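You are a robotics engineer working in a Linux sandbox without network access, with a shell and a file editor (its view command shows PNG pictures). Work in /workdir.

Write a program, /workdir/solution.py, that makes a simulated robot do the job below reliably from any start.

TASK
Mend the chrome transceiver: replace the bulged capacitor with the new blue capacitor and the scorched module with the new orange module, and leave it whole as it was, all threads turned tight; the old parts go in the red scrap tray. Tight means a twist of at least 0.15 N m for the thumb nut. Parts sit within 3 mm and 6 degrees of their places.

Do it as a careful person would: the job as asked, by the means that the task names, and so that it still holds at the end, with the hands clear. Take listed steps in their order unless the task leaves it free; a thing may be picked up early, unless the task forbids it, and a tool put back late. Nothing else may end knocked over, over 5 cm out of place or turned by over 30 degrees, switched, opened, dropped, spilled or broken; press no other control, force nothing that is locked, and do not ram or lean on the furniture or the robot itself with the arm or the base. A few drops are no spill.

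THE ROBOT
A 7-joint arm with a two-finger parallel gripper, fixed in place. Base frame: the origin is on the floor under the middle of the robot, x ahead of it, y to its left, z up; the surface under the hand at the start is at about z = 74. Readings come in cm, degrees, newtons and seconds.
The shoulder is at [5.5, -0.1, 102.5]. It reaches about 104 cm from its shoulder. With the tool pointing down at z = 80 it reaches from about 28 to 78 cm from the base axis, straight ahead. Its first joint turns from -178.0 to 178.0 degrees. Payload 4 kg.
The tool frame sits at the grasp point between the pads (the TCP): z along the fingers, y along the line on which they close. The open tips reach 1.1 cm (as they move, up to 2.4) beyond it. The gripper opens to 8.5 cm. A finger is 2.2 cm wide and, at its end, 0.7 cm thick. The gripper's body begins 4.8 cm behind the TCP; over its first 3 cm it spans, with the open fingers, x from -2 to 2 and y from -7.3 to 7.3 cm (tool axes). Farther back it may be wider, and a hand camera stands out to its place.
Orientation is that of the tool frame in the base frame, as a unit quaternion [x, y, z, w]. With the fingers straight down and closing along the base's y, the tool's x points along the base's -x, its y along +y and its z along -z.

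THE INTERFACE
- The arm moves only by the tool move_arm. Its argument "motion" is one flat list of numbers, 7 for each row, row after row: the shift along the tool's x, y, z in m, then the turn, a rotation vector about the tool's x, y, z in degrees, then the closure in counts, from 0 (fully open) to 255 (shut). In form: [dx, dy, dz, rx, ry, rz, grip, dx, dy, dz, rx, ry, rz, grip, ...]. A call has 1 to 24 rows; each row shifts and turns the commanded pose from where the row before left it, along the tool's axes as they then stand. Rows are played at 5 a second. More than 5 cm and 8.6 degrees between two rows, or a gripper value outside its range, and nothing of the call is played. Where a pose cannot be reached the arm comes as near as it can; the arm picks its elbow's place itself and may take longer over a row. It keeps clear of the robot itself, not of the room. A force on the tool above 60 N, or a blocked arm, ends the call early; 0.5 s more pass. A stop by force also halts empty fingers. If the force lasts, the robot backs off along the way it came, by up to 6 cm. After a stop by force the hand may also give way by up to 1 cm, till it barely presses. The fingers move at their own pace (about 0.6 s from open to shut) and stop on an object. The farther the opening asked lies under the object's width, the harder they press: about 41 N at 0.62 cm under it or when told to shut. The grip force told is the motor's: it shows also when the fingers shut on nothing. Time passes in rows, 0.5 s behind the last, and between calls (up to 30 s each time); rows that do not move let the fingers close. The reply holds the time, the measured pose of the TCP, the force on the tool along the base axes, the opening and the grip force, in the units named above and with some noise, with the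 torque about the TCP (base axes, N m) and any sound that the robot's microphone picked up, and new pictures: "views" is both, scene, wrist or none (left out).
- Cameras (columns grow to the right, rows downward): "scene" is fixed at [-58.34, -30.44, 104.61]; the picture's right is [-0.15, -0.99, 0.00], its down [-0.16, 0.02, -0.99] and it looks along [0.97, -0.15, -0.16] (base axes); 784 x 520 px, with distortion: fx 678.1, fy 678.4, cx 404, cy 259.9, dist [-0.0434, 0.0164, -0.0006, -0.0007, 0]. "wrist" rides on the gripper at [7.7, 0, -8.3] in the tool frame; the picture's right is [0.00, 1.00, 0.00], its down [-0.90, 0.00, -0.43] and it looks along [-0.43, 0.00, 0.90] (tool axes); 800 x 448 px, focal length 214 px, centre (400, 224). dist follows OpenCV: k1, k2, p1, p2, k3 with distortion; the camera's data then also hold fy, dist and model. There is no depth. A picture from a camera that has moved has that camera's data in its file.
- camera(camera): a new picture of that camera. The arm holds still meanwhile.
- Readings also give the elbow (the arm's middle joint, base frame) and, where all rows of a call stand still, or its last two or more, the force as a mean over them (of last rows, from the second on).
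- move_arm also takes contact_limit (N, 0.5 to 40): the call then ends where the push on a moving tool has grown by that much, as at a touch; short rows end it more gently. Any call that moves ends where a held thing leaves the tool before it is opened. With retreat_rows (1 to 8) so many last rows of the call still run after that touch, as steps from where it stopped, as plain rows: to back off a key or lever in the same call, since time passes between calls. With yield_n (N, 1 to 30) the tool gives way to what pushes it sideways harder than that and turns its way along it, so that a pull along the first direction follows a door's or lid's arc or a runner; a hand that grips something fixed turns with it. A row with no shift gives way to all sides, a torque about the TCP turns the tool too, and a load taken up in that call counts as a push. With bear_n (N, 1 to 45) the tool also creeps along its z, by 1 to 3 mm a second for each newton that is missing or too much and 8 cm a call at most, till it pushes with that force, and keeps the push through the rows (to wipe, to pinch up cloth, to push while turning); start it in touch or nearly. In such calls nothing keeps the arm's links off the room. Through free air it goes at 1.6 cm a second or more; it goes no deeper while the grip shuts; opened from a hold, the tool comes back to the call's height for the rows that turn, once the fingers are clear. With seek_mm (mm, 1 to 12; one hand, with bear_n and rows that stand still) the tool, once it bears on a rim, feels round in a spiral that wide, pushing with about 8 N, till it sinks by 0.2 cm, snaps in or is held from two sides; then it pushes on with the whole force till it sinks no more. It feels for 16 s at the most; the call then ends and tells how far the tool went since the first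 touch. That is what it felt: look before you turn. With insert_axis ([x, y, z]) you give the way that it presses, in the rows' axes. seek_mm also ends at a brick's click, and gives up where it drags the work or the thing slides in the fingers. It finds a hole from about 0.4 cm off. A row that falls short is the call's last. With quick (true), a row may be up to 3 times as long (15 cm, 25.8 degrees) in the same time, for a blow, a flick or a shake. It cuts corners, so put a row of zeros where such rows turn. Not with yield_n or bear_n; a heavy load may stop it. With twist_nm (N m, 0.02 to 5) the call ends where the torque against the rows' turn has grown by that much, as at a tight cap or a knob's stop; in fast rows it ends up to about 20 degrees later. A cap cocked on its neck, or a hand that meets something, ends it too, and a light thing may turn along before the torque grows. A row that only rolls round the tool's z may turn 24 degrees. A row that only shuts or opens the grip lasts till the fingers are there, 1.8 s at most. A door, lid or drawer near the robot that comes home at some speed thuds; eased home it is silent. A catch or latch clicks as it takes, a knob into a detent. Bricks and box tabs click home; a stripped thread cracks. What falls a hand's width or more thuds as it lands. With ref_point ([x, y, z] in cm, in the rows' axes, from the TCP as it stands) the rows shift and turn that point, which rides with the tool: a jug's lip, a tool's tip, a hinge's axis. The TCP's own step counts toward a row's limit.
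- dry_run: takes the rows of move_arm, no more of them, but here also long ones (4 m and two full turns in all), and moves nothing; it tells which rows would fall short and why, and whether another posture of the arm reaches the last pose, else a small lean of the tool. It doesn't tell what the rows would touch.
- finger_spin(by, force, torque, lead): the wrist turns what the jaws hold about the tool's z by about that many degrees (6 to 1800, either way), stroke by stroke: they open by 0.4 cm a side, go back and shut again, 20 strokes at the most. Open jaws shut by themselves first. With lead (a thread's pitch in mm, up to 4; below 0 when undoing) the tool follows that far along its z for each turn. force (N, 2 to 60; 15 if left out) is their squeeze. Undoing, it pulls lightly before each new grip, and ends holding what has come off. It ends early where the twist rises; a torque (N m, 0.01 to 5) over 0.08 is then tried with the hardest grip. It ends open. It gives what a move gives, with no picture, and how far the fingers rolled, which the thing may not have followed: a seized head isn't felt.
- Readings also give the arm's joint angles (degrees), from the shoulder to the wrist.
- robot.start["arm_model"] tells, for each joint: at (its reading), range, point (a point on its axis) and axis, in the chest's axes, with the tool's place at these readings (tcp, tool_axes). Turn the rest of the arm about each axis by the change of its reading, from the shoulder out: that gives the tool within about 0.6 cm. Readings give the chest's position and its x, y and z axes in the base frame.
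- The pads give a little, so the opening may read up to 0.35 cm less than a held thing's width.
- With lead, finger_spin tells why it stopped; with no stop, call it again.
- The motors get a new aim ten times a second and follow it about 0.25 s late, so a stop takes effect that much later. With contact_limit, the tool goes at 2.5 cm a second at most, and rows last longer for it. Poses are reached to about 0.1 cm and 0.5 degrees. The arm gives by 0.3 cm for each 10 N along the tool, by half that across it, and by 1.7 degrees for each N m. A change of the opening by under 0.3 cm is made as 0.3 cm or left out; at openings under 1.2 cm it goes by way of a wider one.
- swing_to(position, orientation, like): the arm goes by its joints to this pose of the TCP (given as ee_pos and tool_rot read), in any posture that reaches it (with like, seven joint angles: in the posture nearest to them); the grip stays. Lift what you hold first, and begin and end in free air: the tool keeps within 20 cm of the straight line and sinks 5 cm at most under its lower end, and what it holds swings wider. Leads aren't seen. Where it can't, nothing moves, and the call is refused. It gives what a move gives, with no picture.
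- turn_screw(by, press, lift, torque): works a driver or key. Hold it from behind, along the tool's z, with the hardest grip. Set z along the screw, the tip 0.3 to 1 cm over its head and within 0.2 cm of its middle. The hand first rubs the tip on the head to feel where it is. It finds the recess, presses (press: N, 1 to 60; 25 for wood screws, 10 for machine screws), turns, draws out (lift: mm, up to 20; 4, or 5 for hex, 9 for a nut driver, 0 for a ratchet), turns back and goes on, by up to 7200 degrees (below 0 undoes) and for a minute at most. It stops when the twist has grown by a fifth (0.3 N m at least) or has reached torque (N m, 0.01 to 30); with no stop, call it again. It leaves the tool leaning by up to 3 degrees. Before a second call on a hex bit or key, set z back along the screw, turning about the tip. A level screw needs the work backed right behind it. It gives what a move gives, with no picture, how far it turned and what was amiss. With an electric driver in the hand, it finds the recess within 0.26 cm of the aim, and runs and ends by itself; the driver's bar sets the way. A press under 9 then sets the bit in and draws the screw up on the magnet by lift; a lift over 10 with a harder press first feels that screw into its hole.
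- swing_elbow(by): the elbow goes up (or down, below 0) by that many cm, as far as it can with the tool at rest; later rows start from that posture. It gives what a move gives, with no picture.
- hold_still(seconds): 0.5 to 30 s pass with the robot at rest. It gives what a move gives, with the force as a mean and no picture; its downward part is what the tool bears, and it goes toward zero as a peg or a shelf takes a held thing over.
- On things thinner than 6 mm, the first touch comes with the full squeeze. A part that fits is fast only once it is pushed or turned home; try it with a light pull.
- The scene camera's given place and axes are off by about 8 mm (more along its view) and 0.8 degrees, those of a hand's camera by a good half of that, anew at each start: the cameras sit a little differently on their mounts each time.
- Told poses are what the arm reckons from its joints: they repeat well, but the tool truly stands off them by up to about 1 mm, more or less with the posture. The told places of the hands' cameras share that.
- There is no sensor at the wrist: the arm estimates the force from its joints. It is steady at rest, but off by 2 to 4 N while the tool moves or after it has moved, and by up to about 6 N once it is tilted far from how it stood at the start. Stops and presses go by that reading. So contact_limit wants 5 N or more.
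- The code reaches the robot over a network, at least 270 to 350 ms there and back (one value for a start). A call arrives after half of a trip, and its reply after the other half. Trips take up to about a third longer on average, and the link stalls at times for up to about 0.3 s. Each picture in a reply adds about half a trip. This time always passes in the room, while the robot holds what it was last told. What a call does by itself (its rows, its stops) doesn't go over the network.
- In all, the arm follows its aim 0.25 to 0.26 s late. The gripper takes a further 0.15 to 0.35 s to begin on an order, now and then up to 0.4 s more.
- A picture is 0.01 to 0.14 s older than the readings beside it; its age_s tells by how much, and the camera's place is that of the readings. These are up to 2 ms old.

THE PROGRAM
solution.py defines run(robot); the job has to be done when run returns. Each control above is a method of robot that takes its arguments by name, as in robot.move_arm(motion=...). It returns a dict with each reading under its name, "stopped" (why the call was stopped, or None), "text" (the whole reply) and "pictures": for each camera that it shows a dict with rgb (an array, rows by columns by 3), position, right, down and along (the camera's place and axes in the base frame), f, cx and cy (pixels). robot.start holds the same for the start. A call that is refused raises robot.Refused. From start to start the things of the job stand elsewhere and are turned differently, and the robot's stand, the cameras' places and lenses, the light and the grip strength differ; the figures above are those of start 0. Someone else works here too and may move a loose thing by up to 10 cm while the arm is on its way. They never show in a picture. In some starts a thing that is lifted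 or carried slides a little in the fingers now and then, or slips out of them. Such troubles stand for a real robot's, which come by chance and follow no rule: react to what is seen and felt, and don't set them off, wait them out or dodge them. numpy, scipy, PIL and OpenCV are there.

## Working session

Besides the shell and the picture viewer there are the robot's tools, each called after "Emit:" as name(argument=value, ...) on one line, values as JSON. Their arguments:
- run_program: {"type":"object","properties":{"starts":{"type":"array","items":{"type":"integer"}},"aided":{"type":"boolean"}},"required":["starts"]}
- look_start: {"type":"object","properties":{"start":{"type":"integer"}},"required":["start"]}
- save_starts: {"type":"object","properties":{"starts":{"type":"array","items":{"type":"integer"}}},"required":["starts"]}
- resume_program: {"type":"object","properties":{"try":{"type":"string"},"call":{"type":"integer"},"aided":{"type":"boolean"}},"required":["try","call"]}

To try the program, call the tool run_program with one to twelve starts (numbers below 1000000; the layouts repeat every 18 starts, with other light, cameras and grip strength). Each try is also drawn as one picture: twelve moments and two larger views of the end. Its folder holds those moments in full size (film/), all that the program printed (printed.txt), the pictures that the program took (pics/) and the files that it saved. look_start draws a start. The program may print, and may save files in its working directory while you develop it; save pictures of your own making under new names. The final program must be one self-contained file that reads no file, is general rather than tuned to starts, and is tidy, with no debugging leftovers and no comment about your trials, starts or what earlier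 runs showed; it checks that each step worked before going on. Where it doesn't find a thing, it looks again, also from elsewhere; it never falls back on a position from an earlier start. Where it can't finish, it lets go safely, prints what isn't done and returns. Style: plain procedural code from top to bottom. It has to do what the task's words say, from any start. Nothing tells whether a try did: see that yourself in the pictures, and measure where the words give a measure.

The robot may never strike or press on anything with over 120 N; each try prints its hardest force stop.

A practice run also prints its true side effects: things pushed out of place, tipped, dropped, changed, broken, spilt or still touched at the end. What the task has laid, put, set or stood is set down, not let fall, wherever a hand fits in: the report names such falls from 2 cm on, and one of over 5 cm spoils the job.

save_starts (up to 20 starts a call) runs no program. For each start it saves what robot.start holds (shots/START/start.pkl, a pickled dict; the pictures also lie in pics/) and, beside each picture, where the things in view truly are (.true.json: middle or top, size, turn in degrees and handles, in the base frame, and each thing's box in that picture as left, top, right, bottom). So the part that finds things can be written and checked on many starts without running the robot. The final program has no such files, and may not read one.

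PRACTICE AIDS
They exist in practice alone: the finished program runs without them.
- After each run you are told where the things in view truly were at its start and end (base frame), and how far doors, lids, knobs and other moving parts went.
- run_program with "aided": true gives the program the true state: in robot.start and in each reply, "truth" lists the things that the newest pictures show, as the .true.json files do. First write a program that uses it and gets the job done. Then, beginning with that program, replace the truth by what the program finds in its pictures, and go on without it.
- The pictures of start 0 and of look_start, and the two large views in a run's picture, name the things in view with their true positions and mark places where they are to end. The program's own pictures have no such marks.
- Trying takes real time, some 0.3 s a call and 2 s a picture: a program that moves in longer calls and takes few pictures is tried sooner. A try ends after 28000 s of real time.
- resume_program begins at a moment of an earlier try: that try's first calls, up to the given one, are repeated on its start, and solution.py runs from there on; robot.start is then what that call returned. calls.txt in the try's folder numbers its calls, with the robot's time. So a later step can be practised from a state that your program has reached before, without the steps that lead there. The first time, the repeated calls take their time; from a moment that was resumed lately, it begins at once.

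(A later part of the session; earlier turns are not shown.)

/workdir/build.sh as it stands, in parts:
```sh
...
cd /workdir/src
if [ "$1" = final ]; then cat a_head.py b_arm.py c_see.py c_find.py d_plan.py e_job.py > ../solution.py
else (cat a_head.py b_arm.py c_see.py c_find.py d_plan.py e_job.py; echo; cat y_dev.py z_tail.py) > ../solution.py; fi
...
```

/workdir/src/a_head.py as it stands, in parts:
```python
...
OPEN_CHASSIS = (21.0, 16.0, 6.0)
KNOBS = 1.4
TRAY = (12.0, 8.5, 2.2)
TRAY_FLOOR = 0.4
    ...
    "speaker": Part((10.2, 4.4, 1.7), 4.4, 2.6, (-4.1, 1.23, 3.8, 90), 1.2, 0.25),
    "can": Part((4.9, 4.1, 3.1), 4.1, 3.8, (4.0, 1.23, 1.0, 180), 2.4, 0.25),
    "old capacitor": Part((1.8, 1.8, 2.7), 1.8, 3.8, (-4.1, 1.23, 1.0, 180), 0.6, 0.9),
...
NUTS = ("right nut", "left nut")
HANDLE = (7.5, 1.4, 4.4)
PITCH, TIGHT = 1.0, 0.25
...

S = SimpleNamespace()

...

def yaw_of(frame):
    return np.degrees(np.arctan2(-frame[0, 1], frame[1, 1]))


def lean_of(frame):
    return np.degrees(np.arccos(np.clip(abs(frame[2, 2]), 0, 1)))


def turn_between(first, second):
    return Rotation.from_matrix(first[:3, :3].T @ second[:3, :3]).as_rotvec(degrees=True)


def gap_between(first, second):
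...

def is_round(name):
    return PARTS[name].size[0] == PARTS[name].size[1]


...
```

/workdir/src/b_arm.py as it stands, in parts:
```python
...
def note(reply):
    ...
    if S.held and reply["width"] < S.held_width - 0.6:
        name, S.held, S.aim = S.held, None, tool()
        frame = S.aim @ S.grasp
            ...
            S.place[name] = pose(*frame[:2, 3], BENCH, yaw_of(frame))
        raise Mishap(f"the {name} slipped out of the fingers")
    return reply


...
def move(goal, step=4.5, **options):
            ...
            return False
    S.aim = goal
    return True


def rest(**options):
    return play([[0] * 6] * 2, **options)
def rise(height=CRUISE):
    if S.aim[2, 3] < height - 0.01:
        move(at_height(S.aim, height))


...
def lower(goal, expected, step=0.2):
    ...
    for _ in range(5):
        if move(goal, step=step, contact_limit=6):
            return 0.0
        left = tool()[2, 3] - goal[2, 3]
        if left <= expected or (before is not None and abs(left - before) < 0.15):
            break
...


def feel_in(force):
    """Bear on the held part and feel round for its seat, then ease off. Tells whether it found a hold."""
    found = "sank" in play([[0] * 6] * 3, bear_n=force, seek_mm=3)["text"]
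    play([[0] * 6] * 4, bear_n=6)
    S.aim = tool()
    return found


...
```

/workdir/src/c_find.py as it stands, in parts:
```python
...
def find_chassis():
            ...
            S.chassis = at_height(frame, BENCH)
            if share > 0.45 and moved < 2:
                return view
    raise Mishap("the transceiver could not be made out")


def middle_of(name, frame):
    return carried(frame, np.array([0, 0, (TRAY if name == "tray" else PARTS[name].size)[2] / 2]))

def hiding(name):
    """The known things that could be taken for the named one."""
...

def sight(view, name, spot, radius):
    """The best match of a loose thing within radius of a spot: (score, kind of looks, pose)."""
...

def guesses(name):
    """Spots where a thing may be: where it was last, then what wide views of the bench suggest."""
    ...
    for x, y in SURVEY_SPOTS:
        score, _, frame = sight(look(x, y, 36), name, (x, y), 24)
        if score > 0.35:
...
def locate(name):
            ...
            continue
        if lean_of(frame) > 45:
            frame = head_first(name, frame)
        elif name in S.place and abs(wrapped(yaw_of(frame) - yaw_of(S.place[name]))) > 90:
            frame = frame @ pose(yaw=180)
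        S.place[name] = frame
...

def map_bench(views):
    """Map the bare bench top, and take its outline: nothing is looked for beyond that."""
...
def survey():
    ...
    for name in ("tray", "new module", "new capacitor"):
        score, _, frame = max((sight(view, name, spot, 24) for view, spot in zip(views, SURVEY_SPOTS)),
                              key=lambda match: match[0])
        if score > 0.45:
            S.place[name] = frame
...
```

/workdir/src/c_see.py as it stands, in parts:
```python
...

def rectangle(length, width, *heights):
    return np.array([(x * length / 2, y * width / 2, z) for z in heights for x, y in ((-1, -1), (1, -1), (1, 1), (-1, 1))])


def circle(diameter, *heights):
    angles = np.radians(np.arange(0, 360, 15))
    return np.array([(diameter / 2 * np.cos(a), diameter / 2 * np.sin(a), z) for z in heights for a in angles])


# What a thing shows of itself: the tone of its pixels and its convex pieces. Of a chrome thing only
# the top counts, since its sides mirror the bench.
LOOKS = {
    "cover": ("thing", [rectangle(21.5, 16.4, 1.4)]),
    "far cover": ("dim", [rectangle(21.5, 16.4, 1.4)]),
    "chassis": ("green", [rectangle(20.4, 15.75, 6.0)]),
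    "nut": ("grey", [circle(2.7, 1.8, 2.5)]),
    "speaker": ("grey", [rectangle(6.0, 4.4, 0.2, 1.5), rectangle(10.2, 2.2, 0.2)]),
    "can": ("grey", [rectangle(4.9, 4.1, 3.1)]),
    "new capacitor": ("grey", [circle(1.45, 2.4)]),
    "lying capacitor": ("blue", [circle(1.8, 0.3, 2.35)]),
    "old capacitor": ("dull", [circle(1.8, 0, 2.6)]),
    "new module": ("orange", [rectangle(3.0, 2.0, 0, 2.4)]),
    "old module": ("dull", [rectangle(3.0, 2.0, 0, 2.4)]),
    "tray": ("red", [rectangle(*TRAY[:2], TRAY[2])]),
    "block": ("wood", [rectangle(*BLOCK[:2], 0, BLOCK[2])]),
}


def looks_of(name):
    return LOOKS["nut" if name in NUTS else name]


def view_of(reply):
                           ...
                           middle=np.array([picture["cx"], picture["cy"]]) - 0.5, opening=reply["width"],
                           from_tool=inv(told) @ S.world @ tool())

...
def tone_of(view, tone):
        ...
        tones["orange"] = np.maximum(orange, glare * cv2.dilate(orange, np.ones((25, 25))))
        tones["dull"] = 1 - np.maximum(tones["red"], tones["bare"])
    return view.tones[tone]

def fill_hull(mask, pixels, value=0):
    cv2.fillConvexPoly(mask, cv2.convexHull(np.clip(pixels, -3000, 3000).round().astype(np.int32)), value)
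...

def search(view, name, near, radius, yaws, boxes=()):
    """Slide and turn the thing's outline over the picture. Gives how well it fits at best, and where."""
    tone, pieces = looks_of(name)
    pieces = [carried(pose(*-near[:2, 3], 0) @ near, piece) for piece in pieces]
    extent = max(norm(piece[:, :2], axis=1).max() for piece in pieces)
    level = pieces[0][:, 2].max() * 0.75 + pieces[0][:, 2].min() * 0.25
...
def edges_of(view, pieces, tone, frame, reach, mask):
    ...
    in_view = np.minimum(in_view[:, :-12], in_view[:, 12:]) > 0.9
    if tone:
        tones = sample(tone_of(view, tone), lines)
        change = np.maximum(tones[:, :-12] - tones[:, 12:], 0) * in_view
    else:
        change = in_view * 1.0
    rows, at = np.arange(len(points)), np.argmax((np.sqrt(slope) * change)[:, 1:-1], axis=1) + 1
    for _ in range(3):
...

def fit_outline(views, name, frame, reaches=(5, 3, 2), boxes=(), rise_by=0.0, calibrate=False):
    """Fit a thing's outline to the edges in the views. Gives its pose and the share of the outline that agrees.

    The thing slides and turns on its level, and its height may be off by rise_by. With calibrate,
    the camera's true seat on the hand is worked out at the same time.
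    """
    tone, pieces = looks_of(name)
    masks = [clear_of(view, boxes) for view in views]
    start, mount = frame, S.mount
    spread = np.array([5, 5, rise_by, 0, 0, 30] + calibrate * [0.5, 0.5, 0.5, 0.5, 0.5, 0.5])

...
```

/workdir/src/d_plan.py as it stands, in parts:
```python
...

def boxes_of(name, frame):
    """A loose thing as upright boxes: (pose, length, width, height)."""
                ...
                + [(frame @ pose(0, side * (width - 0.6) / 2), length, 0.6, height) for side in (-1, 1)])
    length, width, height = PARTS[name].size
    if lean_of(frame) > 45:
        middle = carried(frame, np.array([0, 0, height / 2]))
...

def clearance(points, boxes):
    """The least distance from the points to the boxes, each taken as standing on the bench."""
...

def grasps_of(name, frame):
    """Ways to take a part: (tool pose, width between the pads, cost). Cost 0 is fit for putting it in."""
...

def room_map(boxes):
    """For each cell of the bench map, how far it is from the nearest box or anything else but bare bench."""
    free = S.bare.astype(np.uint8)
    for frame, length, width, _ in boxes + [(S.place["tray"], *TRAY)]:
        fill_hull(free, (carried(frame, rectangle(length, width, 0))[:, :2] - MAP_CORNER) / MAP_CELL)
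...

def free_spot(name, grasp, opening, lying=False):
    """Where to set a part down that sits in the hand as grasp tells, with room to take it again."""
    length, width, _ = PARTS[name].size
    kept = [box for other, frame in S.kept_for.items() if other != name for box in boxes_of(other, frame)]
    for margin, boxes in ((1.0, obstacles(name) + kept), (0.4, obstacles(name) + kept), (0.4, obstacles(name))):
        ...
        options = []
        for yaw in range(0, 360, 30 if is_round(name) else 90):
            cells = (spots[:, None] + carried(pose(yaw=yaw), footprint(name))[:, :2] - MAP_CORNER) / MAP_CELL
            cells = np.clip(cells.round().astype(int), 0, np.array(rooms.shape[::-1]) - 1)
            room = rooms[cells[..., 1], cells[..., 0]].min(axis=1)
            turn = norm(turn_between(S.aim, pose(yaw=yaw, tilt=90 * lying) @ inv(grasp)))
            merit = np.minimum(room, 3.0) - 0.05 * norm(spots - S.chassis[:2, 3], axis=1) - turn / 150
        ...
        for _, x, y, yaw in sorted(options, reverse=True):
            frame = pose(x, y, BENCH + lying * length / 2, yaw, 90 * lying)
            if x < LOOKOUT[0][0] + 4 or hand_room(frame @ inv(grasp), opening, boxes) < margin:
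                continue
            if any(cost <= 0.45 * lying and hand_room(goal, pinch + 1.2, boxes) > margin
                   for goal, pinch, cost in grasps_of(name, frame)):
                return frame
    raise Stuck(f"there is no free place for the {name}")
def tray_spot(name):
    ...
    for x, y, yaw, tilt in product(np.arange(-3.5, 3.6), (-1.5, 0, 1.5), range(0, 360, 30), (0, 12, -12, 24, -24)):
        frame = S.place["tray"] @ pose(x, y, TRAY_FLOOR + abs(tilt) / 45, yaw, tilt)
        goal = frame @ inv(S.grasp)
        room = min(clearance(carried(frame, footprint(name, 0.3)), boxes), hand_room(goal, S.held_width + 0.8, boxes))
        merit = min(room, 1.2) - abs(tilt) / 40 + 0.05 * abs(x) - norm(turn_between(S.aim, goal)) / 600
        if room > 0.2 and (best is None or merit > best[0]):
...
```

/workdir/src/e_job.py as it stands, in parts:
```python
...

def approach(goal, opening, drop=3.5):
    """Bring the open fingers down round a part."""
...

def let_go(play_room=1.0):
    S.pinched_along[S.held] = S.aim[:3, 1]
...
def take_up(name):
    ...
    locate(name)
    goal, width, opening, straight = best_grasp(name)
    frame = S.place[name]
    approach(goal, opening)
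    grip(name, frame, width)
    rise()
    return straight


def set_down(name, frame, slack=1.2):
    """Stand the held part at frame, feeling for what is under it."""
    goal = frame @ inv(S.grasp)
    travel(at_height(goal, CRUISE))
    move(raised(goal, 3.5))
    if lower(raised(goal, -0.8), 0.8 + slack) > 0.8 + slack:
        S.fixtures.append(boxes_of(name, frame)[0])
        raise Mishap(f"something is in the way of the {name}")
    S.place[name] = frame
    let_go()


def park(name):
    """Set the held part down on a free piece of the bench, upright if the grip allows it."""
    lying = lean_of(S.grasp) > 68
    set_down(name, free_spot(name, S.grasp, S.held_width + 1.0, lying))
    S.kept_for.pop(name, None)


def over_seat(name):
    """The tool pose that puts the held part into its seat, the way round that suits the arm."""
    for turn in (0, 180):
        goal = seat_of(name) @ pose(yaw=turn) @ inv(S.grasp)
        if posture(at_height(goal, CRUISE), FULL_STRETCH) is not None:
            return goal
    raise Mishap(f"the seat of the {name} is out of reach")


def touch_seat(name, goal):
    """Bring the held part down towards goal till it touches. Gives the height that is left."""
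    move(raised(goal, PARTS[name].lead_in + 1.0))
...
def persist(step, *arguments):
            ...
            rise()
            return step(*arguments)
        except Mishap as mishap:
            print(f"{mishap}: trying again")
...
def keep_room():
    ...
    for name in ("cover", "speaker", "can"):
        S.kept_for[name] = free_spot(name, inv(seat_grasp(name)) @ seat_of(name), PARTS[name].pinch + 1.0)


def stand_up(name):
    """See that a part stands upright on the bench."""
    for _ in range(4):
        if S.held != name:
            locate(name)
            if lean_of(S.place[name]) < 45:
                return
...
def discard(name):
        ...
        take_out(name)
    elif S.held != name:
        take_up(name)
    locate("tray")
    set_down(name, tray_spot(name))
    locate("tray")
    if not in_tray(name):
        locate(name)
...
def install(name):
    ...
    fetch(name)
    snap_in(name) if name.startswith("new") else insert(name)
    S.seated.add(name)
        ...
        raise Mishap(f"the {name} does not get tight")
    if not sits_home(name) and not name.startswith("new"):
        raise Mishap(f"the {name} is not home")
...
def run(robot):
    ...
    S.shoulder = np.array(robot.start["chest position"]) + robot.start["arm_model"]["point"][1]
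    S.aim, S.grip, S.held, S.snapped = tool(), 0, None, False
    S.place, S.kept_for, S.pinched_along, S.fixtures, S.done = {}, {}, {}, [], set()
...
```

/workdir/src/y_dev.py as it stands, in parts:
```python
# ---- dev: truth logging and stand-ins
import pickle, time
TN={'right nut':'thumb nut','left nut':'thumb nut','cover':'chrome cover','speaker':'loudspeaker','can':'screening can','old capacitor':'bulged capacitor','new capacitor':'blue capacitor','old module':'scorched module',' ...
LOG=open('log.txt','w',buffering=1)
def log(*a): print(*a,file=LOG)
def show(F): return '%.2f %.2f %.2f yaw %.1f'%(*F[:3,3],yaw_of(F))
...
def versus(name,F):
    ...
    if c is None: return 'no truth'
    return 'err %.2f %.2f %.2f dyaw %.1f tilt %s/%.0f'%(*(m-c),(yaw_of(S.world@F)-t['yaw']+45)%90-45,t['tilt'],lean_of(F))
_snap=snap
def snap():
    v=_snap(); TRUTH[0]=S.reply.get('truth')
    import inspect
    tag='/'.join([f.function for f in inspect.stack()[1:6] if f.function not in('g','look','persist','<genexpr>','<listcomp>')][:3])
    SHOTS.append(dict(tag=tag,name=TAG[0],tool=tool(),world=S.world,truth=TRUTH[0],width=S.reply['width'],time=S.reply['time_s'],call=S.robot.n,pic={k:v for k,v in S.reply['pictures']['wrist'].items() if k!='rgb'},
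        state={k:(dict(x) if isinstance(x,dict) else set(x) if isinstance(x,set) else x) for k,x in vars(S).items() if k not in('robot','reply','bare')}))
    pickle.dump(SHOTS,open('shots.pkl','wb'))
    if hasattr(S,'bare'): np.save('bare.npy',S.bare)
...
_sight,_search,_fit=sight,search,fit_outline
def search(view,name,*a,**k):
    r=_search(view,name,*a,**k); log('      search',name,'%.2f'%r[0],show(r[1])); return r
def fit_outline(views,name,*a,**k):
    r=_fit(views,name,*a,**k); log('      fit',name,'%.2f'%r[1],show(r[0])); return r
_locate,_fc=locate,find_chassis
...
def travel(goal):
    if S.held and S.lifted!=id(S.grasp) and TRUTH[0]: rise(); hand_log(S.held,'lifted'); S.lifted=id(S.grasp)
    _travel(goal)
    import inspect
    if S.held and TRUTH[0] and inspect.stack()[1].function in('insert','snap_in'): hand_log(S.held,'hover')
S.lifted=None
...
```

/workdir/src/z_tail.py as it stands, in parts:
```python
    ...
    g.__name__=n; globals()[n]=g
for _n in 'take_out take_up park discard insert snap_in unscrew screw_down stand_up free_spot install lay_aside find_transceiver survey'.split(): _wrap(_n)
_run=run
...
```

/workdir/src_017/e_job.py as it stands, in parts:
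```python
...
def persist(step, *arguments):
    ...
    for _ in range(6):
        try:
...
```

View /workdir/v/a.png

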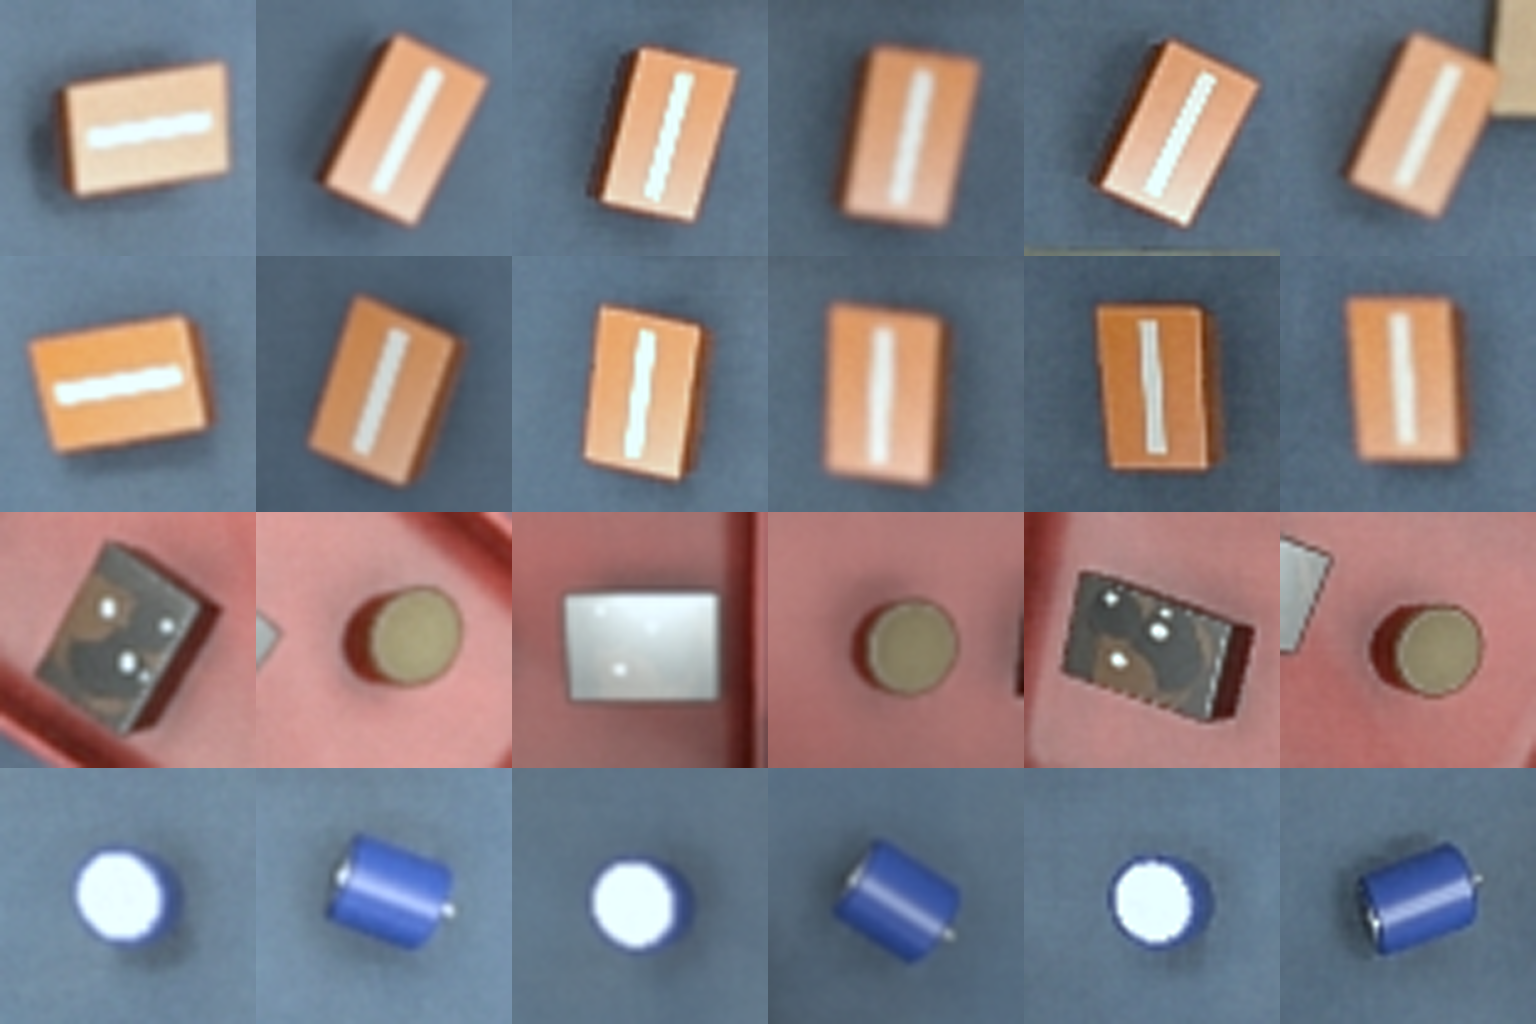

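```bash
cd /workdir && python - <<'E'
from sub import *
sub('a_head.py',
('''def yaw_of(frame):
    return np.degrees(np.arctan2(-frame[0, 1], frame[1, 1]))


def lean_of(frame):
    return np.degrees(np.arccos(np.clip(abs(frame[2, 2]), 0, 1)))
''','''def yaw_of(frame):
    x, y = (frame[1, 1], -frame[0, 1]) if abs(frame[2, 1]) < 0.7 else frame[:2, 0]
    return np.degrees(np.arctan2(y, x))


def is_upright(frame):
    return frame[2, 2] > 0.8


def is_lying(frame):
    return abs(frame[2, 2]) <= 0.8
'''),
('''def is_round(name):''','''def rectangle(length, width, *heights):
    return np.array([(x * length / 2, y * width / 2, z) for z in heights for x, y in ((-1, -1), (1, -1), (1, 1), (-1, 1))])


def circle(diameter, *heights):
    angles = np.radians(np.arange(0, 360, 15))
    return np.array([(diameter / 2 * np.cos(a), diameter / 2 * np.sin(a), z) for z in heights for a in angles])


def size_of(name):
    return TRAY if name == "tray" else PARTS[name].size


def middle_of(name, frame):
    return carried(frame, np.array([0, 0, size_of(name)[2] / 2]))


def solid_of(name):
    length, width, height = size_of(name)
    return np.vstack([circle(length, NUT_NECK[1], height), circle(NUT_NECK[0], 0)]) if name in NUTS else rectangle(length, width, 0, height)


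def resting(name, frame):
    """The pose of a thing that is turned like frame and rests on the level z = 0, its middle over the origin."""
    return pose(*-middle_of(name, frame)[:2], -carried(frame, solid_of(name))[:, 2].min()) @ frame


def is_round(name):'''),
('return PARTS[name].size[0] == PARTS[name].size[1]','return size_of(name)[0] == size_of(name)[1]'),
('HANDLE = (','NUT_NECK = (1.5, 1.2)\nLATCHED = ("new capacitor", "new module", "can")\nHANDLE = ('),
('KNOBS = 1.4\n','KNOBS, BOARD = 1.4, 1.0\n'),
('(4.0, 1.23, 1.0, 180), 2.4, 0.25)','(4.0, 1.23, 1.0, 180), 2.4, 0.9)'),
)
between('c_see.py','def rectangle','# What a thing shows','')
sub('c_see.py',
('''    "speaker": (''','''    "tipped nut": ("grey", [circle(2.7, NUT_NECK[1], 2.5), circle(NUT_NECK[0], 0, NUT_NECK[1])]),
    "speaker": ('''),
('''    "far cover": (''','''    "fallen cover": ("grey", [rectangle(21.5, 16.4, 1.4)]),
    "far cover": ('''),
('"lying capacitor": ("blue"','"tipped capacitor": ("blue"'),
('''def looks_of(name):
    return LOOKS["nut" if name in NUTS else name]
''','''def ways_to_rest(name):
    """The ways in which a thing may come to rest: (its looks, its pose on the level z = 0, the turns to try)."""
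    on_end, inverted, half_turn = pose(tilt=90), pose(tilt=180), range(0, 180, 6)
    ways = [("nut" if name in NUTS else name, pose(), [0] if is_round(name) else half_turn)]
    if name in NUTS:
        ways += [("tipped nut", turn, range(0, 360, 12)) for turn in (on_end, pose(tilt=63))]
        ways += [("tipped nut", inverted, [0])]
    elif name == "new capacitor":
        ways += [("tipped capacitor", on_end, half_turn), ("tipped capacitor", inverted, [0])]
    elif name == "old capacitor":
        ways += [(name, on_end, half_turn)]
    elif name.endswith("module"):
        ways += [(name, on_end, half_turn), (name, on_end @ pose(yaw=90), half_turn)]
    return [(kind, resting(name, turn), yaws) for kind, turn, yaws in ways]
'''),
('''def search(view, name, near, radius, yaws, boxes=()):
    """Slide and turn the thing's outline over the picture. Gives how well it fits at best, and where."""
    tone, pieces = looks_of(name)
    pieces = [carried(pose(*-near[:2, 3], 0) @ near, piece) for piece in pieces]
''','''def search(view, kind, near, radius, yaws, boxes=(), tone=None):
    """Slide and turn the thing's outline over the picture. Gives how well it fits at best, and where."""
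    tone = tone or LOOKS[kind][0]
    pieces = [carried(pose(*-near[:2, 3], 0) @ near, piece) for piece in LOOKS[kind][1]]
'''),
('''def fit_outline(views, name, frame, reaches=(5, 3, 2), boxes=(), rise_by=0.0, calibrate=False):''',
 '''def fit_outline(views, kind, frame, reaches=(5, 3, 2), boxes=(), rise_by=0.0, lean_by=0.0, calibrate=False):'''),
('''    The thing slides and turns on its level, and its height may be off by rise_by. With calibrate,
    the camera's true seat on the hand is worked out at the same time.
    """
    tone, pieces = looks_of(name)
''','''    The thing slides and turns on its level; it may also be off in height by rise_by and lean by
    lean_by. With calibrate, the camera's true seat on the hand is worked out at the same time.
    """
    tone, pieces = LOOKS[kind]
'''),
('[5, 5, rise_by, 0, 0, 30]','[5, 5, rise_by, lean_by, lean_by, 30]'),
('''    if tone:
        tones = sample(tone_of(view, tone), lines)
        change = np.maximum(tones[:, :-12] - tones[:, 12:], 0) * in_view
    else:
        change = in_view * 1.0
''','''    tones = sample(tone_of(view, tone), lines)
    change = np.maximum(tones[:, :-12] - tones[:, 12:], 0) * in_view
'''),
('''        tones["dull"] =''','''        tones["coloured"] = abs(blueness)
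        tones["dull"] ='''),
('''def fill_hull(''','''def changes_between(view, earlier):
    """For each pixel, from 0 to 1, how much it differs from an earlier view from the same place."""
    now, before = (cv2.GaussianBlur(each.rgb, (0, 0), 1.0) + 10 for each in (view, earlier))
    now *= np.median(before / now, axis=(0, 1))
    near = np.ones((3, 3))
    return ramp(np.maximum(now / cv2.dilate(before, near), cv2.erode(before, near) / now).max(axis=2), 1.1, 1.3)


def fill_hull('''),
('''from_tool=inv(told) @ S.world @ tool())''','''from_tool=inv(told) @ S.world @ tool(), aim=S.aim, seated=set(S.seated))'''),
)
between('b_arm.py','        name, S.held, S.aim','        raise Mishap(f"the {name} slipped','''        name = S.fallen = S.held
        S.held, S.aim = None, tool()
        S.place[name] = pose(*S.aim[:2, 3], BENCH, yaw_of(S.aim @ S.grasp))
''')
sub('b_arm.py',
('''    S.aim = goal
    return True


def rest''','''    off = tool()[:3, 3] - goal[:3, 3]
    S.aim = pose(*off) @ goal if norm(off) > 0.25 else goal
    return True


def rest'''),
('''    if S.aim[2, 3] < height - 0.01:''','''    if S.aim[2, 3] < height - 0.7:'''),
('''        if move(goal, step=step, contact_limit=6):
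            return 0.0
        left = tool()[2, 3] - goal[2, 3]
        if left''','''        arrived = move(goal, step=step, contact_limit=6)
        left = tool()[2, 3] - goal[2, 3]
        if arrived and left > 0.25:
            continue
        if arrived:
            return 0.0
        if left'''),
('''    found = "sank" in play([[0] * 6] * 3, bear_n=force, seek_mm=3)["text"]
    play([[0] * 6] * 4, bear_n=6)
    S.aim = tool()
    return found
''','''    reply = play([[0] * 6] * 3, bear_n=force, seek_mm=3)
    if not reply["stopped"]:
        play([[0] * 6] * 4, bear_n=4)
    S.aim = tool()
    return "sank" in reply["text"]
'''))
between('c_find.py','def middle_of','def hiding','')
sub('c_find.py',('''            if share > 0.45 and moved < 2:
                return view
''','''            if share > 0.45 and moved < 2:
                S.chassis_view = view
                return
'''),
('''    locate("tray")
    locate("new module")
''','''    locate("tray")
    locate("new module")
    find_chassis()
'''),
('''        score, _, frame = max((sight(view, name, spot, 24) for view, spot in zip(views, SURVEY_SPOTS)),
                              key=lambda match: match[0])
''','''        score, frame = best_of(sight(view, name, spot, 24) for view, spot in zip(views, SURVEY_SPOTS))
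'''),
('        score, _, frame = sight(look(x, y, 36)','        score, frame = sight(look(x, y, 36)'),
('''        if lean_of(frame) > 45:
            frame = head_first(name, frame)
        elif name in S.place and abs(wrapped(yaw_of(frame) - yaw_of(S.place[name]))) > 90:
''','''        if is_upright(frame) and name in S.place and abs(wrapped(yaw_of(frame) - yaw_of(S.place[name]))) > 90:
'''),
('''def map_bench(''','''def find_in_transceiver(name):
    """Where a fallen part lies in or on the transceiver, going by what has changed since the last look at it."""
    earlier = S.chassis_view
    travel(earlier.aim)
    view = snap()
    tone_of(view, "bare")
    view.tones["changed"] = changes_between(view, earlier) * clear_of(earlier)
    boxes = boxes_of(name, seat_of(name)) if name in earlier.seated else []
    floor = raised(S.chassis, CHASSIS[2] if "cover" in S.seated else BOARD)
    score, frame = best_of(search(view, kind, floor @ way, 10, yaws, boxes, "changed") for kind, way, yaws in ways_to_rest(name))
    if score > 0.35:
        return frame
    if boxes:
        return seat_of(name)
    raise Mishap(f"the {name} is nowhere to be seen")


def find_fallen_cover():
    """The pose of the cover after a fall: flat on the bench, on top of the chassis or leaning on it."""
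    x, y = S.place["cover"][:2, 3]
    views = [look(x + aside, y, 34) for aside in (-8, 8)]
    boxes = [box for name, frame in S.place.items() if name not in ("cover", "tray") for box in boxes_of(name, frame)]
    fits = []
    for height, tilt in ((0, 0), (5.5, 0), (3, 17), (3, -17)):
        near = pose(x, y, BENCH + height, 0, tilt)
        _, frame = best_of(search(view, "fallen cover", near, 12, range(-90, 90, 5), boxes) for view in views)
        fits.append(fit_outline(views, "fallen cover", frame, (12, 8, 4, 2), boxes, rise_by=3, lean_by=15)[::-1])
    share, frame = best_of(fits)
    if share < 0.3:
        raise Mishap("the cover is nowhere to be seen")
    return frame


def map_bench('''))
between('c_find.py','def sight','def guesses','''def best_of(matches):
    return max(matches, key=lambda match: match[0])


def sight(view, name, spot, radius):
    """The best match of a loose thing within radius of a spot: (score, pose)."""
    return best_of(search(view, kind, pose(*spot, BENCH) @ way, radius, yaws, hiding(name)) for kind, way, yaws in ways_to_rest(name))


def colour_on_top(view, name, frame):
    """How strongly coloured the middle of a new part's top looks, where the white mark should be."""
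    length, _, height = PARTS[name].size
    lines = np.array([[(x * length, y, height) for x in np.linspace(-0.25, 0.25, 7)] for y in np.linspace(-0.4, 0.4, 9)])
    return sample(tone_of(view, "coloured"), pixels_of(view, carried(frame, lines))).mean(axis=1).min()


def mark_up(name, frame, views):
    """Turn a new part's pose end for end unless its z runs to the end with the white mark."""
    about = pose(z=1.325 if is_round(name) else PARTS[name].size[2] / 2)
    other = frame @ about @ pose(tilt=180) @ inv(about)
    if not is_lying(frame):
        plain = is_upright(frame) and max(colour_on_top(view, name, frame) for view in views) > 0.2
        return other if plain else frame
    colours = []
    for way in (frame, other):
        view = look(*(middle_of(name, way) + 15 * way[:3, 2])[:2], 24, np.degrees(np.arctan2(way[1, 2], way[0, 2])) % 180 - 90)
        colours.append(colour_on_top(view, name, way))
    return frame if colours[0] < colours[1] else other


def settle(views, name, kind, frame):
    """Fit a thing's outline on the level of the bench, unless it plainly rests on something higher."""
    boxes, spot = hiding(name), middle_of(name, frame)[:2]
    lifted, share = fit_outline(views, kind, frame, (7, 4, 2), boxes, rise_by=2)
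    on_block = clearance(np.array([[*spot, BENCH]]), S.fixtures) < 0
    rise_by = lifted[2, 3] - frame[2, 3]
    if rise_by > (0.3 if on_block else 0.9):
        return lifted, share - 0.3 * (not on_block)
    return fit_outline(views, kind, raised(lifted, -rise_by), (3, 2), boxes)


def measure(name, spot):
    """Take two close views of a thing near a spot. Gives its pose, or None where it is not there."""
    height = 30 if name == "cover" else 24
    first = look(spot[0] - 5, spot[1], height)
    score, frame = sight(first, name, spot, 12)
    if score < 0.4:
        return None
    spot = middle_of(name, frame)[:2]
    second = look(spot[0] + 5, spot[1], height)
    if norm(camera_of(first)[:2, 3] - spot) > 8:
        first = look(spot[0] - 5, spot[1], height)
    views, fits = [first, second], []
    for kind, way, yaws in ways_to_rest(name):
        score, frame = best_of(search(view, kind, pose(*spot, BENCH) @ way, 2, yaws, hiding(name)) for view in views)
        if score > 0.5:
            frame, share = settle(views, name, kind, frame)
            if share > 0.5:
                fits.append((score + share, frame))
    if not fits:
        return None
    frame = best_of(fits)[1]
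    return mark_up(name, frame, views) if name.startswith("new") else frame


''')
between('d_plan.py','''    length, width, height = PARTS[name].size
    if lean_of''','def clearance','''    if is_upright(frame):
        return [(frame, *PARTS[name].size)] + ([(frame, *HANDLE)] if name == "cover" else [])
    level = pose(yaw=yaw_of(frame))
    points = carried(inv(level) @ frame, solid_of(name))
    low, high = points.min(axis=0), points.max(axis=0)
    return [(level @ pose(*(low + high)[:2] / 2, low[2]), *(high - low))]


def obstacles(leave_out=None):
    """All that the hand must keep clear of, as boxes."""
    boxes = [(S.chassis @ pose(0, -(CHASSIS[1] + KNOBS) / 2), CHASSIS[0] - 3, KNOBS, 4.5), *S.fixtures]
    boxes += [(S.chassis @ pose(PARTS[name].seat[0]), 1.0, 1.0, 7.4) for name in NUTS]
    if "cover" in S.seated:
        boxes.append((S.chassis, *CHASSIS))
    else:
        boxes += walls_of(S.chassis, *OPEN_CHASSIS, 0.4) + [(S.chassis, *OPEN_CHASSIS[:2], BOARD)]
        boxes += [(at_height(seat_of("speaker"), BENCH) @ pose(side * 4.1), 0.8, 0.8, 5.0) for side in (-1, 1)]
        boxes += [(seat_of("can"), 4.9, 4.1, 0.5), (seat_of("new capacitor"), 2.2, 2.2, 0.5)]
    for name, frame in {**S.place, **{name: seat_of(name) for name in S.seated}}.items():
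        if name != leave_out:
            boxes += boxes_of(name, frame)
    return boxes


''')
between('d_plan.py','def boxes_of','''    if is_upright(frame):
        return [(frame, *PARTS''','''def walls_of(frame, length, width, height, wall):
    return ([(frame @ pose(side * (length - wall) / 2), wall, width, height) for side in (-1, 1)]
            + [(frame @ pose(0, side * (width - wall) / 2), length, wall, height) for side in (-1, 1)])


def boxes_of(name, frame):
    """A loose thing as upright boxes: (pose, length, width, height)."""
    if name == "tray":
        return walls_of(frame, *TRAY, 0.6)
''')
between('d_plan.py','def grasps_of','def room_map','''def upright_grasps(name, frame):
    """Grasps of a standing part. That of no cost is the one for putting it in."""
    part = PARTS[name]
    turns = range(0, 360, 15 if is_round(name) else 90 if name.endswith(("module", "can")) else 180)
    offsets = [(0, 0)] if is_round(name) else product((0, 0.8, -0.8), (0, 0.5))
    for (aside, higher), turn, tilt in product(offsets, turns, (0, -12, 12, -24, 24, -36, 36)):
        crosswise = not is_round(name) and turn % 180 == 90
        goal = frame @ pose(yaw=turn) @ hand_pose(aside, 0, part.hold - 1.4 + higher, 0, tilt) @ pose(z=-1.4)
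        cost = abs(tilt) / 150 + (abs(aside) + higher) / 8 + 0.01 * crosswise
        yield Grasp(goal, part.size[0] if crosswise else part.pinch, cost and cost + 0.4, pose())


def tip_pose(x, lift, yaw, tilt):
    """The tool with the middle of its fingertips at x, and their lower corners at the height lift."""
    return hand_pose(x, 0, lift + 1.1 * np.sin(np.radians(abs(tilt))), yaw, tilt) @ pose(z=-FINGERTIP)


def plain_grasps(name, frame):
    """Grasps by which a part is moved just as it lies."""
    box, length, width, _ = boxes_of(name, frame)[0]
    turns = range(0, 360, 30 if is_round(name) and not is_lying(frame) else 90)
    for turn, tilt, lift in product(turns, (0, -20, 20), (0.25, 0.5, 0.8, 1.2)):
        across = length if turn % 180 == 90 else width
        rolls_out = is_round(name) and is_lying(frame) and turn % 180 == 0 and lift > width / 2 - 0.3
        if across < 6 and not rolls_out:
            cost = 0.9 + abs(tilt) / 200 + lift / 2 + 0.3 * (across > min(length, width))
            yield Grasp(box @ tip_pose(0, lift, turn, tilt), across, cost, resting(name, frame))


def righting_grasps(name, frame):
    """Slanting grasps that leave room to set a tipped part down a quarter turn nearer to upright."""
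    box, length, width, _ = boxes_of(name, frame)[0]
    for turn in range(0, 360, 30 if is_round(name) and not is_lying(frame) else 90):
        side = box @ pose(yaw=turn)
        if is_lying(frame) and side[:3, 0] @ frame[:3, 2] > -0.5:
            continue
        along, across = (width, length) if turn % 180 == 90 else (length, width)
        after = pose() if is_lying(frame) else resting(name, pose(tilt=90) @ inv(side) @ frame)
        for (yaw, tilt), lift in product(((180, -28), (180, -35), (180, -42), (0, 45)), (0.25, 0.5)):
            x = min(along / 2, 1.2) - 0.35 - 1.1 * np.cos(np.radians(tilt))
            yield Grasp(side @ tip_pose(x, lift, yaw, tilt), across, 0.2 + abs(abs(tilt) - 38) / 100 + lift / 2 + tilt / 900, after)


def grasps_of(name, frame):
    if is_upright(frame):
        return list(upright_grasps(name, frame))
    return [*plain_grasps(name, frame), *([] if name.startswith("old") else righting_grasps(name, frame))]


def best_grasp(name, grasps, play_rooms=(1.2, 0.6)):
    """The grasp with the most room and its opening; across the last one if it can be, which sets a part straight."""
    boxes, choices = obstacles(name), []
    for grasp, play_room in product(grasps, play_rooms):
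        room = hand_room(grasp.goal, grasp.width + play_room, boxes)
        if room > -0.1:
            as_before = abs(grasp.goal[:3, 1] @ S.pinched_along.get(name, np.zeros(3)))
            merit = min(room, 0.8) + 0.1 * play_room - grasp.cost - 0.15 * as_before - abs(posture(grasp.goal)[6]) / 2000
            choices.append((merit, grasp, grasp.width + play_room))
    if not choices:
        raise Mishap(f"the hand has no room to take the {name}")
    return best_of(choices)[1:]


''')
sub('d_plan.py',
('boxes + [(S.place["tray"], *TRAY)]:','boxes + [(S.place["tray"], *TRAY), (S.chassis, *CHASSIS)]:'),
('''def free_spot(name, grasp, opening, lying=False):
    """Where to set a part down that sits in the hand as grasp tells, with room to take it again."""
    length, width, _ = PARTS[name].size
''','''def free_spot(name, grasp, opening, way):
    """Where a part that sits in the hand as grasp tells can rest in that way, with room to take it again."""
    width = PARTS[name].size[1]
'''),
('pose(yaw=yaw, tilt=90 * lying) @ inv(grasp)','pose(yaw=yaw) @ way @ inv(grasp)'),
('pose(x, y, BENCH + lying * length / 2, yaw, 90 * lying)','pose(x, y, BENCH, yaw) @ way'),
('''            if any(cost <= 0.45 * lying and hand_room(goal, pinch + 1.2, boxes) > margin
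                   for goal, pinch, cost in grasps_of(name, frame)):
''','''            if any(cost <= (0 if is_upright(way) else 0.5) and hand_room(goal, pinch + 1.2, boxes) > margin
                   for goal, pinch, cost, _ in grasps_of(name, frame)):
'''),
('''        frame = S.place["tray"] @ pose(x, y, TRAY_FLOOR + abs(tilt) / 45, yaw, tilt)
        goal = frame @ inv(S.grasp)
        room = min(clearance(carried(frame, footprint(name, 0.3)), boxes), hand_room(goal, S.held_width + 0.8, boxes))
''','''        frame = S.place["tray"] @ pose(x, y, TRAY_FLOOR + abs(tilt) / 45, yaw, tilt) @ S.way
        goal = frame @ inv(S.grasp)
        body = carried(frame, np.vstack([footprint(name), footprint(name, PARTS[name].size[2])]))
        room = min(clearance(body, boxes), hand_room(goal, S.held_width + 0.8, boxes))
'''),
('''        for yaw in range(0, 360, 30 if is_round(name) else 90):
            cells''','''        for yaw in range(0, 360, 90 if name in ("cover", "speaker", "can") else 30):
            cells'''),
)
sub('a_head.py',('S = SimpleNamespace()','''# goal: pose of the tool. width: between the pads. way: how the part is to rest when it is set down.
Grasp = namedtuple("Grasp", "goal width cost way")

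S = SimpleNamespace()'''))
between('e_job.py','def approach','def let_go','''def approach(goal, opening, short_by=0.25):
    """Bring the open fingers down round a part."""
    open_to(opening)
    travel(at_height(goal, CRUISE))
    move(raised(goal, 3.5))
    if lower(goal, 0.0, step=0.4) > short_by:
        raise Mishap("the fingers came down on something")


def grip(name, frame, width, off_by=0.35):
    """Shut the fingers on the part that rests at frame."""
    found = shut()
    if abs(found - width) > off_by:
        open_to(max(found, width) + 0.8)
        raise Mishap(f"the fingers did not get the {name}")
    if is_round(name) and is_upright(frame):
        frame = pose(*frame[:3, 3], yaw_of(tool()) + 180)
    S.held, S.held_width, S.grasp, S.way = name, found, inv(tool()) @ frame, pose()
    S.place.pop(name, None)
    S.seated.discard(name)


''')
between('e_job.py','    goal, width, opening, straight','def set_down','''    frame = S.place[name]
    grasp, opening = best_grasp(name, grasps_of(name, frame))
    approach(grasp.goal, opening)
    grip(name, frame, grasp.width)
    S.way = grasp.way
    rise()
    return grasp.cost == 0


def fish_out(name):
    """Pick a fallen part from in or on the transceiver, where its pose is only roughly known."""
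    frame = find_fallen_cover() if name == "cover" else find_in_transceiver(name)
    if name == "cover":
        grasps = [Grasp(frame @ hand_pose(0, 0, PARTS[name].hold, yaw), PARTS[name].pinch, 0, pose()) for yaw in (0, 180)]
    else:
        grasps = list(plain_grasps(name, frame))
    grasp, opening = best_grasp(name, grasps, (2.4, 1.6, 0.8))
    S.pinched_along[name] = grasp.goal[:3, 1]
    approach(grasp.goal, opening, short_by=1.2)
    grip(name, raised(frame, tool()[2, 3] - grasp.goal[2, 3]), grasp.width, off_by=1.0)
    S.way = grasp.way
    move(raised(S.aim, 3), step=0.3)
    rise()


def recover(name):
    """Find a part that has fallen, and take it in hand unless it has landed on the bench."""
    try:
        fish_out(name) if name == "cover" else locate(name)
    except Mishap:
        if name == "cover":
            raise
        fish_out(name)
    S.fallen = None


''')
sub('e_job.py',
('''    """Set the held part down on a free piece of the bench, upright if the grip allows it."""
    lying = lean_of(S.grasp) > 68
    set_down(name, free_spot(name, S.grasp, S.held_width + 1.0, lying))
''','''    """Set the held part down on a free piece of the bench."""
    set_down(name, free_spot(name, S.grasp, S.held_width + 1.0, S.way))
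'''),
('''            rise()
            return step(*arguments)''','''            rise()
            if S.fallen:
                recover(S.fallen)
            return step(*arguments)'''),
('PARTS[name].pinch + 1.0)\n\n\ndef stand_up','PARTS[name].pinch + 1.0, pose())\n\n\ndef stand_up'),
('''            if lean_of(S.place[name]) < 45:''','''            if is_upright(S.place[name]):'''),
('''    elif S.held != name:
        take_up(name)
    locate("tray")
    set_down(name, tray_spot(name))
    locate("tray")
''','''    elif S.held != name and not in_tray(name):
        take_up(name)
    if S.held == name:
        locate("tray")
        set_down(name, tray_spot(name))
    locate("tray")
'''),
('''    for _ in range(4):
        if S.held == name:
            park(name)
        find_chassis()''','''    for _ in range(6):
        if S.held == name:
            park(name)
        find_chassis()'''),
('''    for _ in range(4):
        if S.held != name:
            locate''','''    for _ in range(6):
        if S.held != name:
            locate'''),
('snap_in(name) if name.startswith("new") else insert(name)','snap_in(name) if name in LATCHED else insert(name)'),
('if not sits_home(name) and not name.startswith("new"):','if name not in LATCHED and not sits_home(name):'),
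('S.aim, S.grip, S.held, S.snapped = tool(), 0, None, False','S.aim, S.grip, S.held, S.fallen, S.snapped = tool(), 0, None, None, False'),
)
s=open('src/y_dev.py').read()
s=s.replace("import pickle, time\n","import pickle, time\ndef lean_of(frame): return np.degrees(np.arccos(np.clip(abs(frame[2, 2]), 0, 1)))\ndef tip_of(frame): return np.degrees(np.arccos(np.clip(frame[2, 2], -1, 1)))\n")
s=s.replace("t['tilt'],lean_of(F)","t['tilt'],tip_of(F)").replace("if k not in('robot','reply','bare')","if k not in('robot','reply','bare','chassis_view')")
s=s.replace("def search(view,name,*a,**k):\n    r=_search(view,name,*a,**k); log('      search',name,'%.2f'%r[0],show(r[1])); return r","def search(view,name,*a,**k):\n    r=_search(view,name,*a,**k); log('      search',name,'%.2f'%r[0],show(r[1]),'t%.0f'%tip_of(r[1])); return r")
s=s.replace("log('      fit',name,'%.2f'%r[1],show(r[0]))","log('      fit',name,'%.2f'%r[1],show(r[0]),'t%.0f'%tip_of(r[0]))")
s=s.replace('''    _travel(goal)
    import inspect
''','''    import inspect
    f=inspect.stack()[1].function
    if FAULTS and S.held and f in('set_down','insert','snap_in'): drop(goal,f)
    _travel(goal)
''')
s+='''_fit_tr,_ffc,_cot=find_in_transceiver,find_fallen_cover,colour_on_top
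def find_in_transceiver(name):
    TAG[0]=name; F=_fit_tr(name); log('   locate-in',name,show(F),versus(name,F)); return F
def find_fallen_cover():
    F=_ffc(); log('   locate-in cover',show(F),versus('cover',F)); return F
def colour_on_top(view,name,F):
    r=_cot(view,name,F); log('      colour',name,'%.2f'%r,'t%.0f'%tip_of(F)); return r
FAULTS=0.0
DROPPED=set(); RNG=[]
def drop(goal,f):
    name=S.held
    if not RNG: RNG.append(np.random.default_rng(int(abs(sum(S.robot.start['ee_pos']))*100+S.robot.start['pictures']['wrist']['rgb'].sum())))
    g=RNG[0]; key=(name,f=='set_down')
    if key in DROPPED: return
    DROPPED.add(key)
    if g.random()>FAULTS: return
    rise(); share=g.uniform(0,1); way=goal[:3,3]-S.aim[:3,3]; way[2]=0
    mid=pose(*(way*share))@S.aim
    if name not in('cover','speaker','can'): mid=mid@pose(tilt=g.uniform(-15,15))
    if posture(mid) is None: return
    _travel(mid); step=mid[:3,:3].T@way/norm(way)*g.uniform(0,1.5)/100
    log('!! DROP',name,f,'share %.2f'%share,show(mid))
    S.robot.move_arm(motion=[float(x) for _ in range(4) for x in [*step,0,0,0,max(0,int(254*(1-(S.held_width+2)/FULL_OPENING)))]])
    play([[0]*6]*5)
'''
open('src/y_dev.py','w').write(s)
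s=open('src/z_tail.py').read().replace("find_transceiver survey'","find_transceiver survey recover fish_out'")
open('src/z_tail.py','w').write(s)
s=open('vt.py').read().replace("t,p=looks_of(name)","t,p=LOOKS['nut' if name in NUTS else name]").replace("S.bench=None;","S.bench=None; S.aim=np.eye(4); S.seated=set();")
s+="def lean_of(frame): return np.degrees(np.arccos(np.clip(abs(frame[2, 2]), 0, 1)))\ndef tip_of(frame): return np.degrees(np.arccos(np.clip(frame[2, 2], -1, 1)))\n"
open('vt.py','w').write(s)
E
./build.sh; grep -n "lean_of\|looks_of" src/[a-e]*.py
```

```text
(no output)
```

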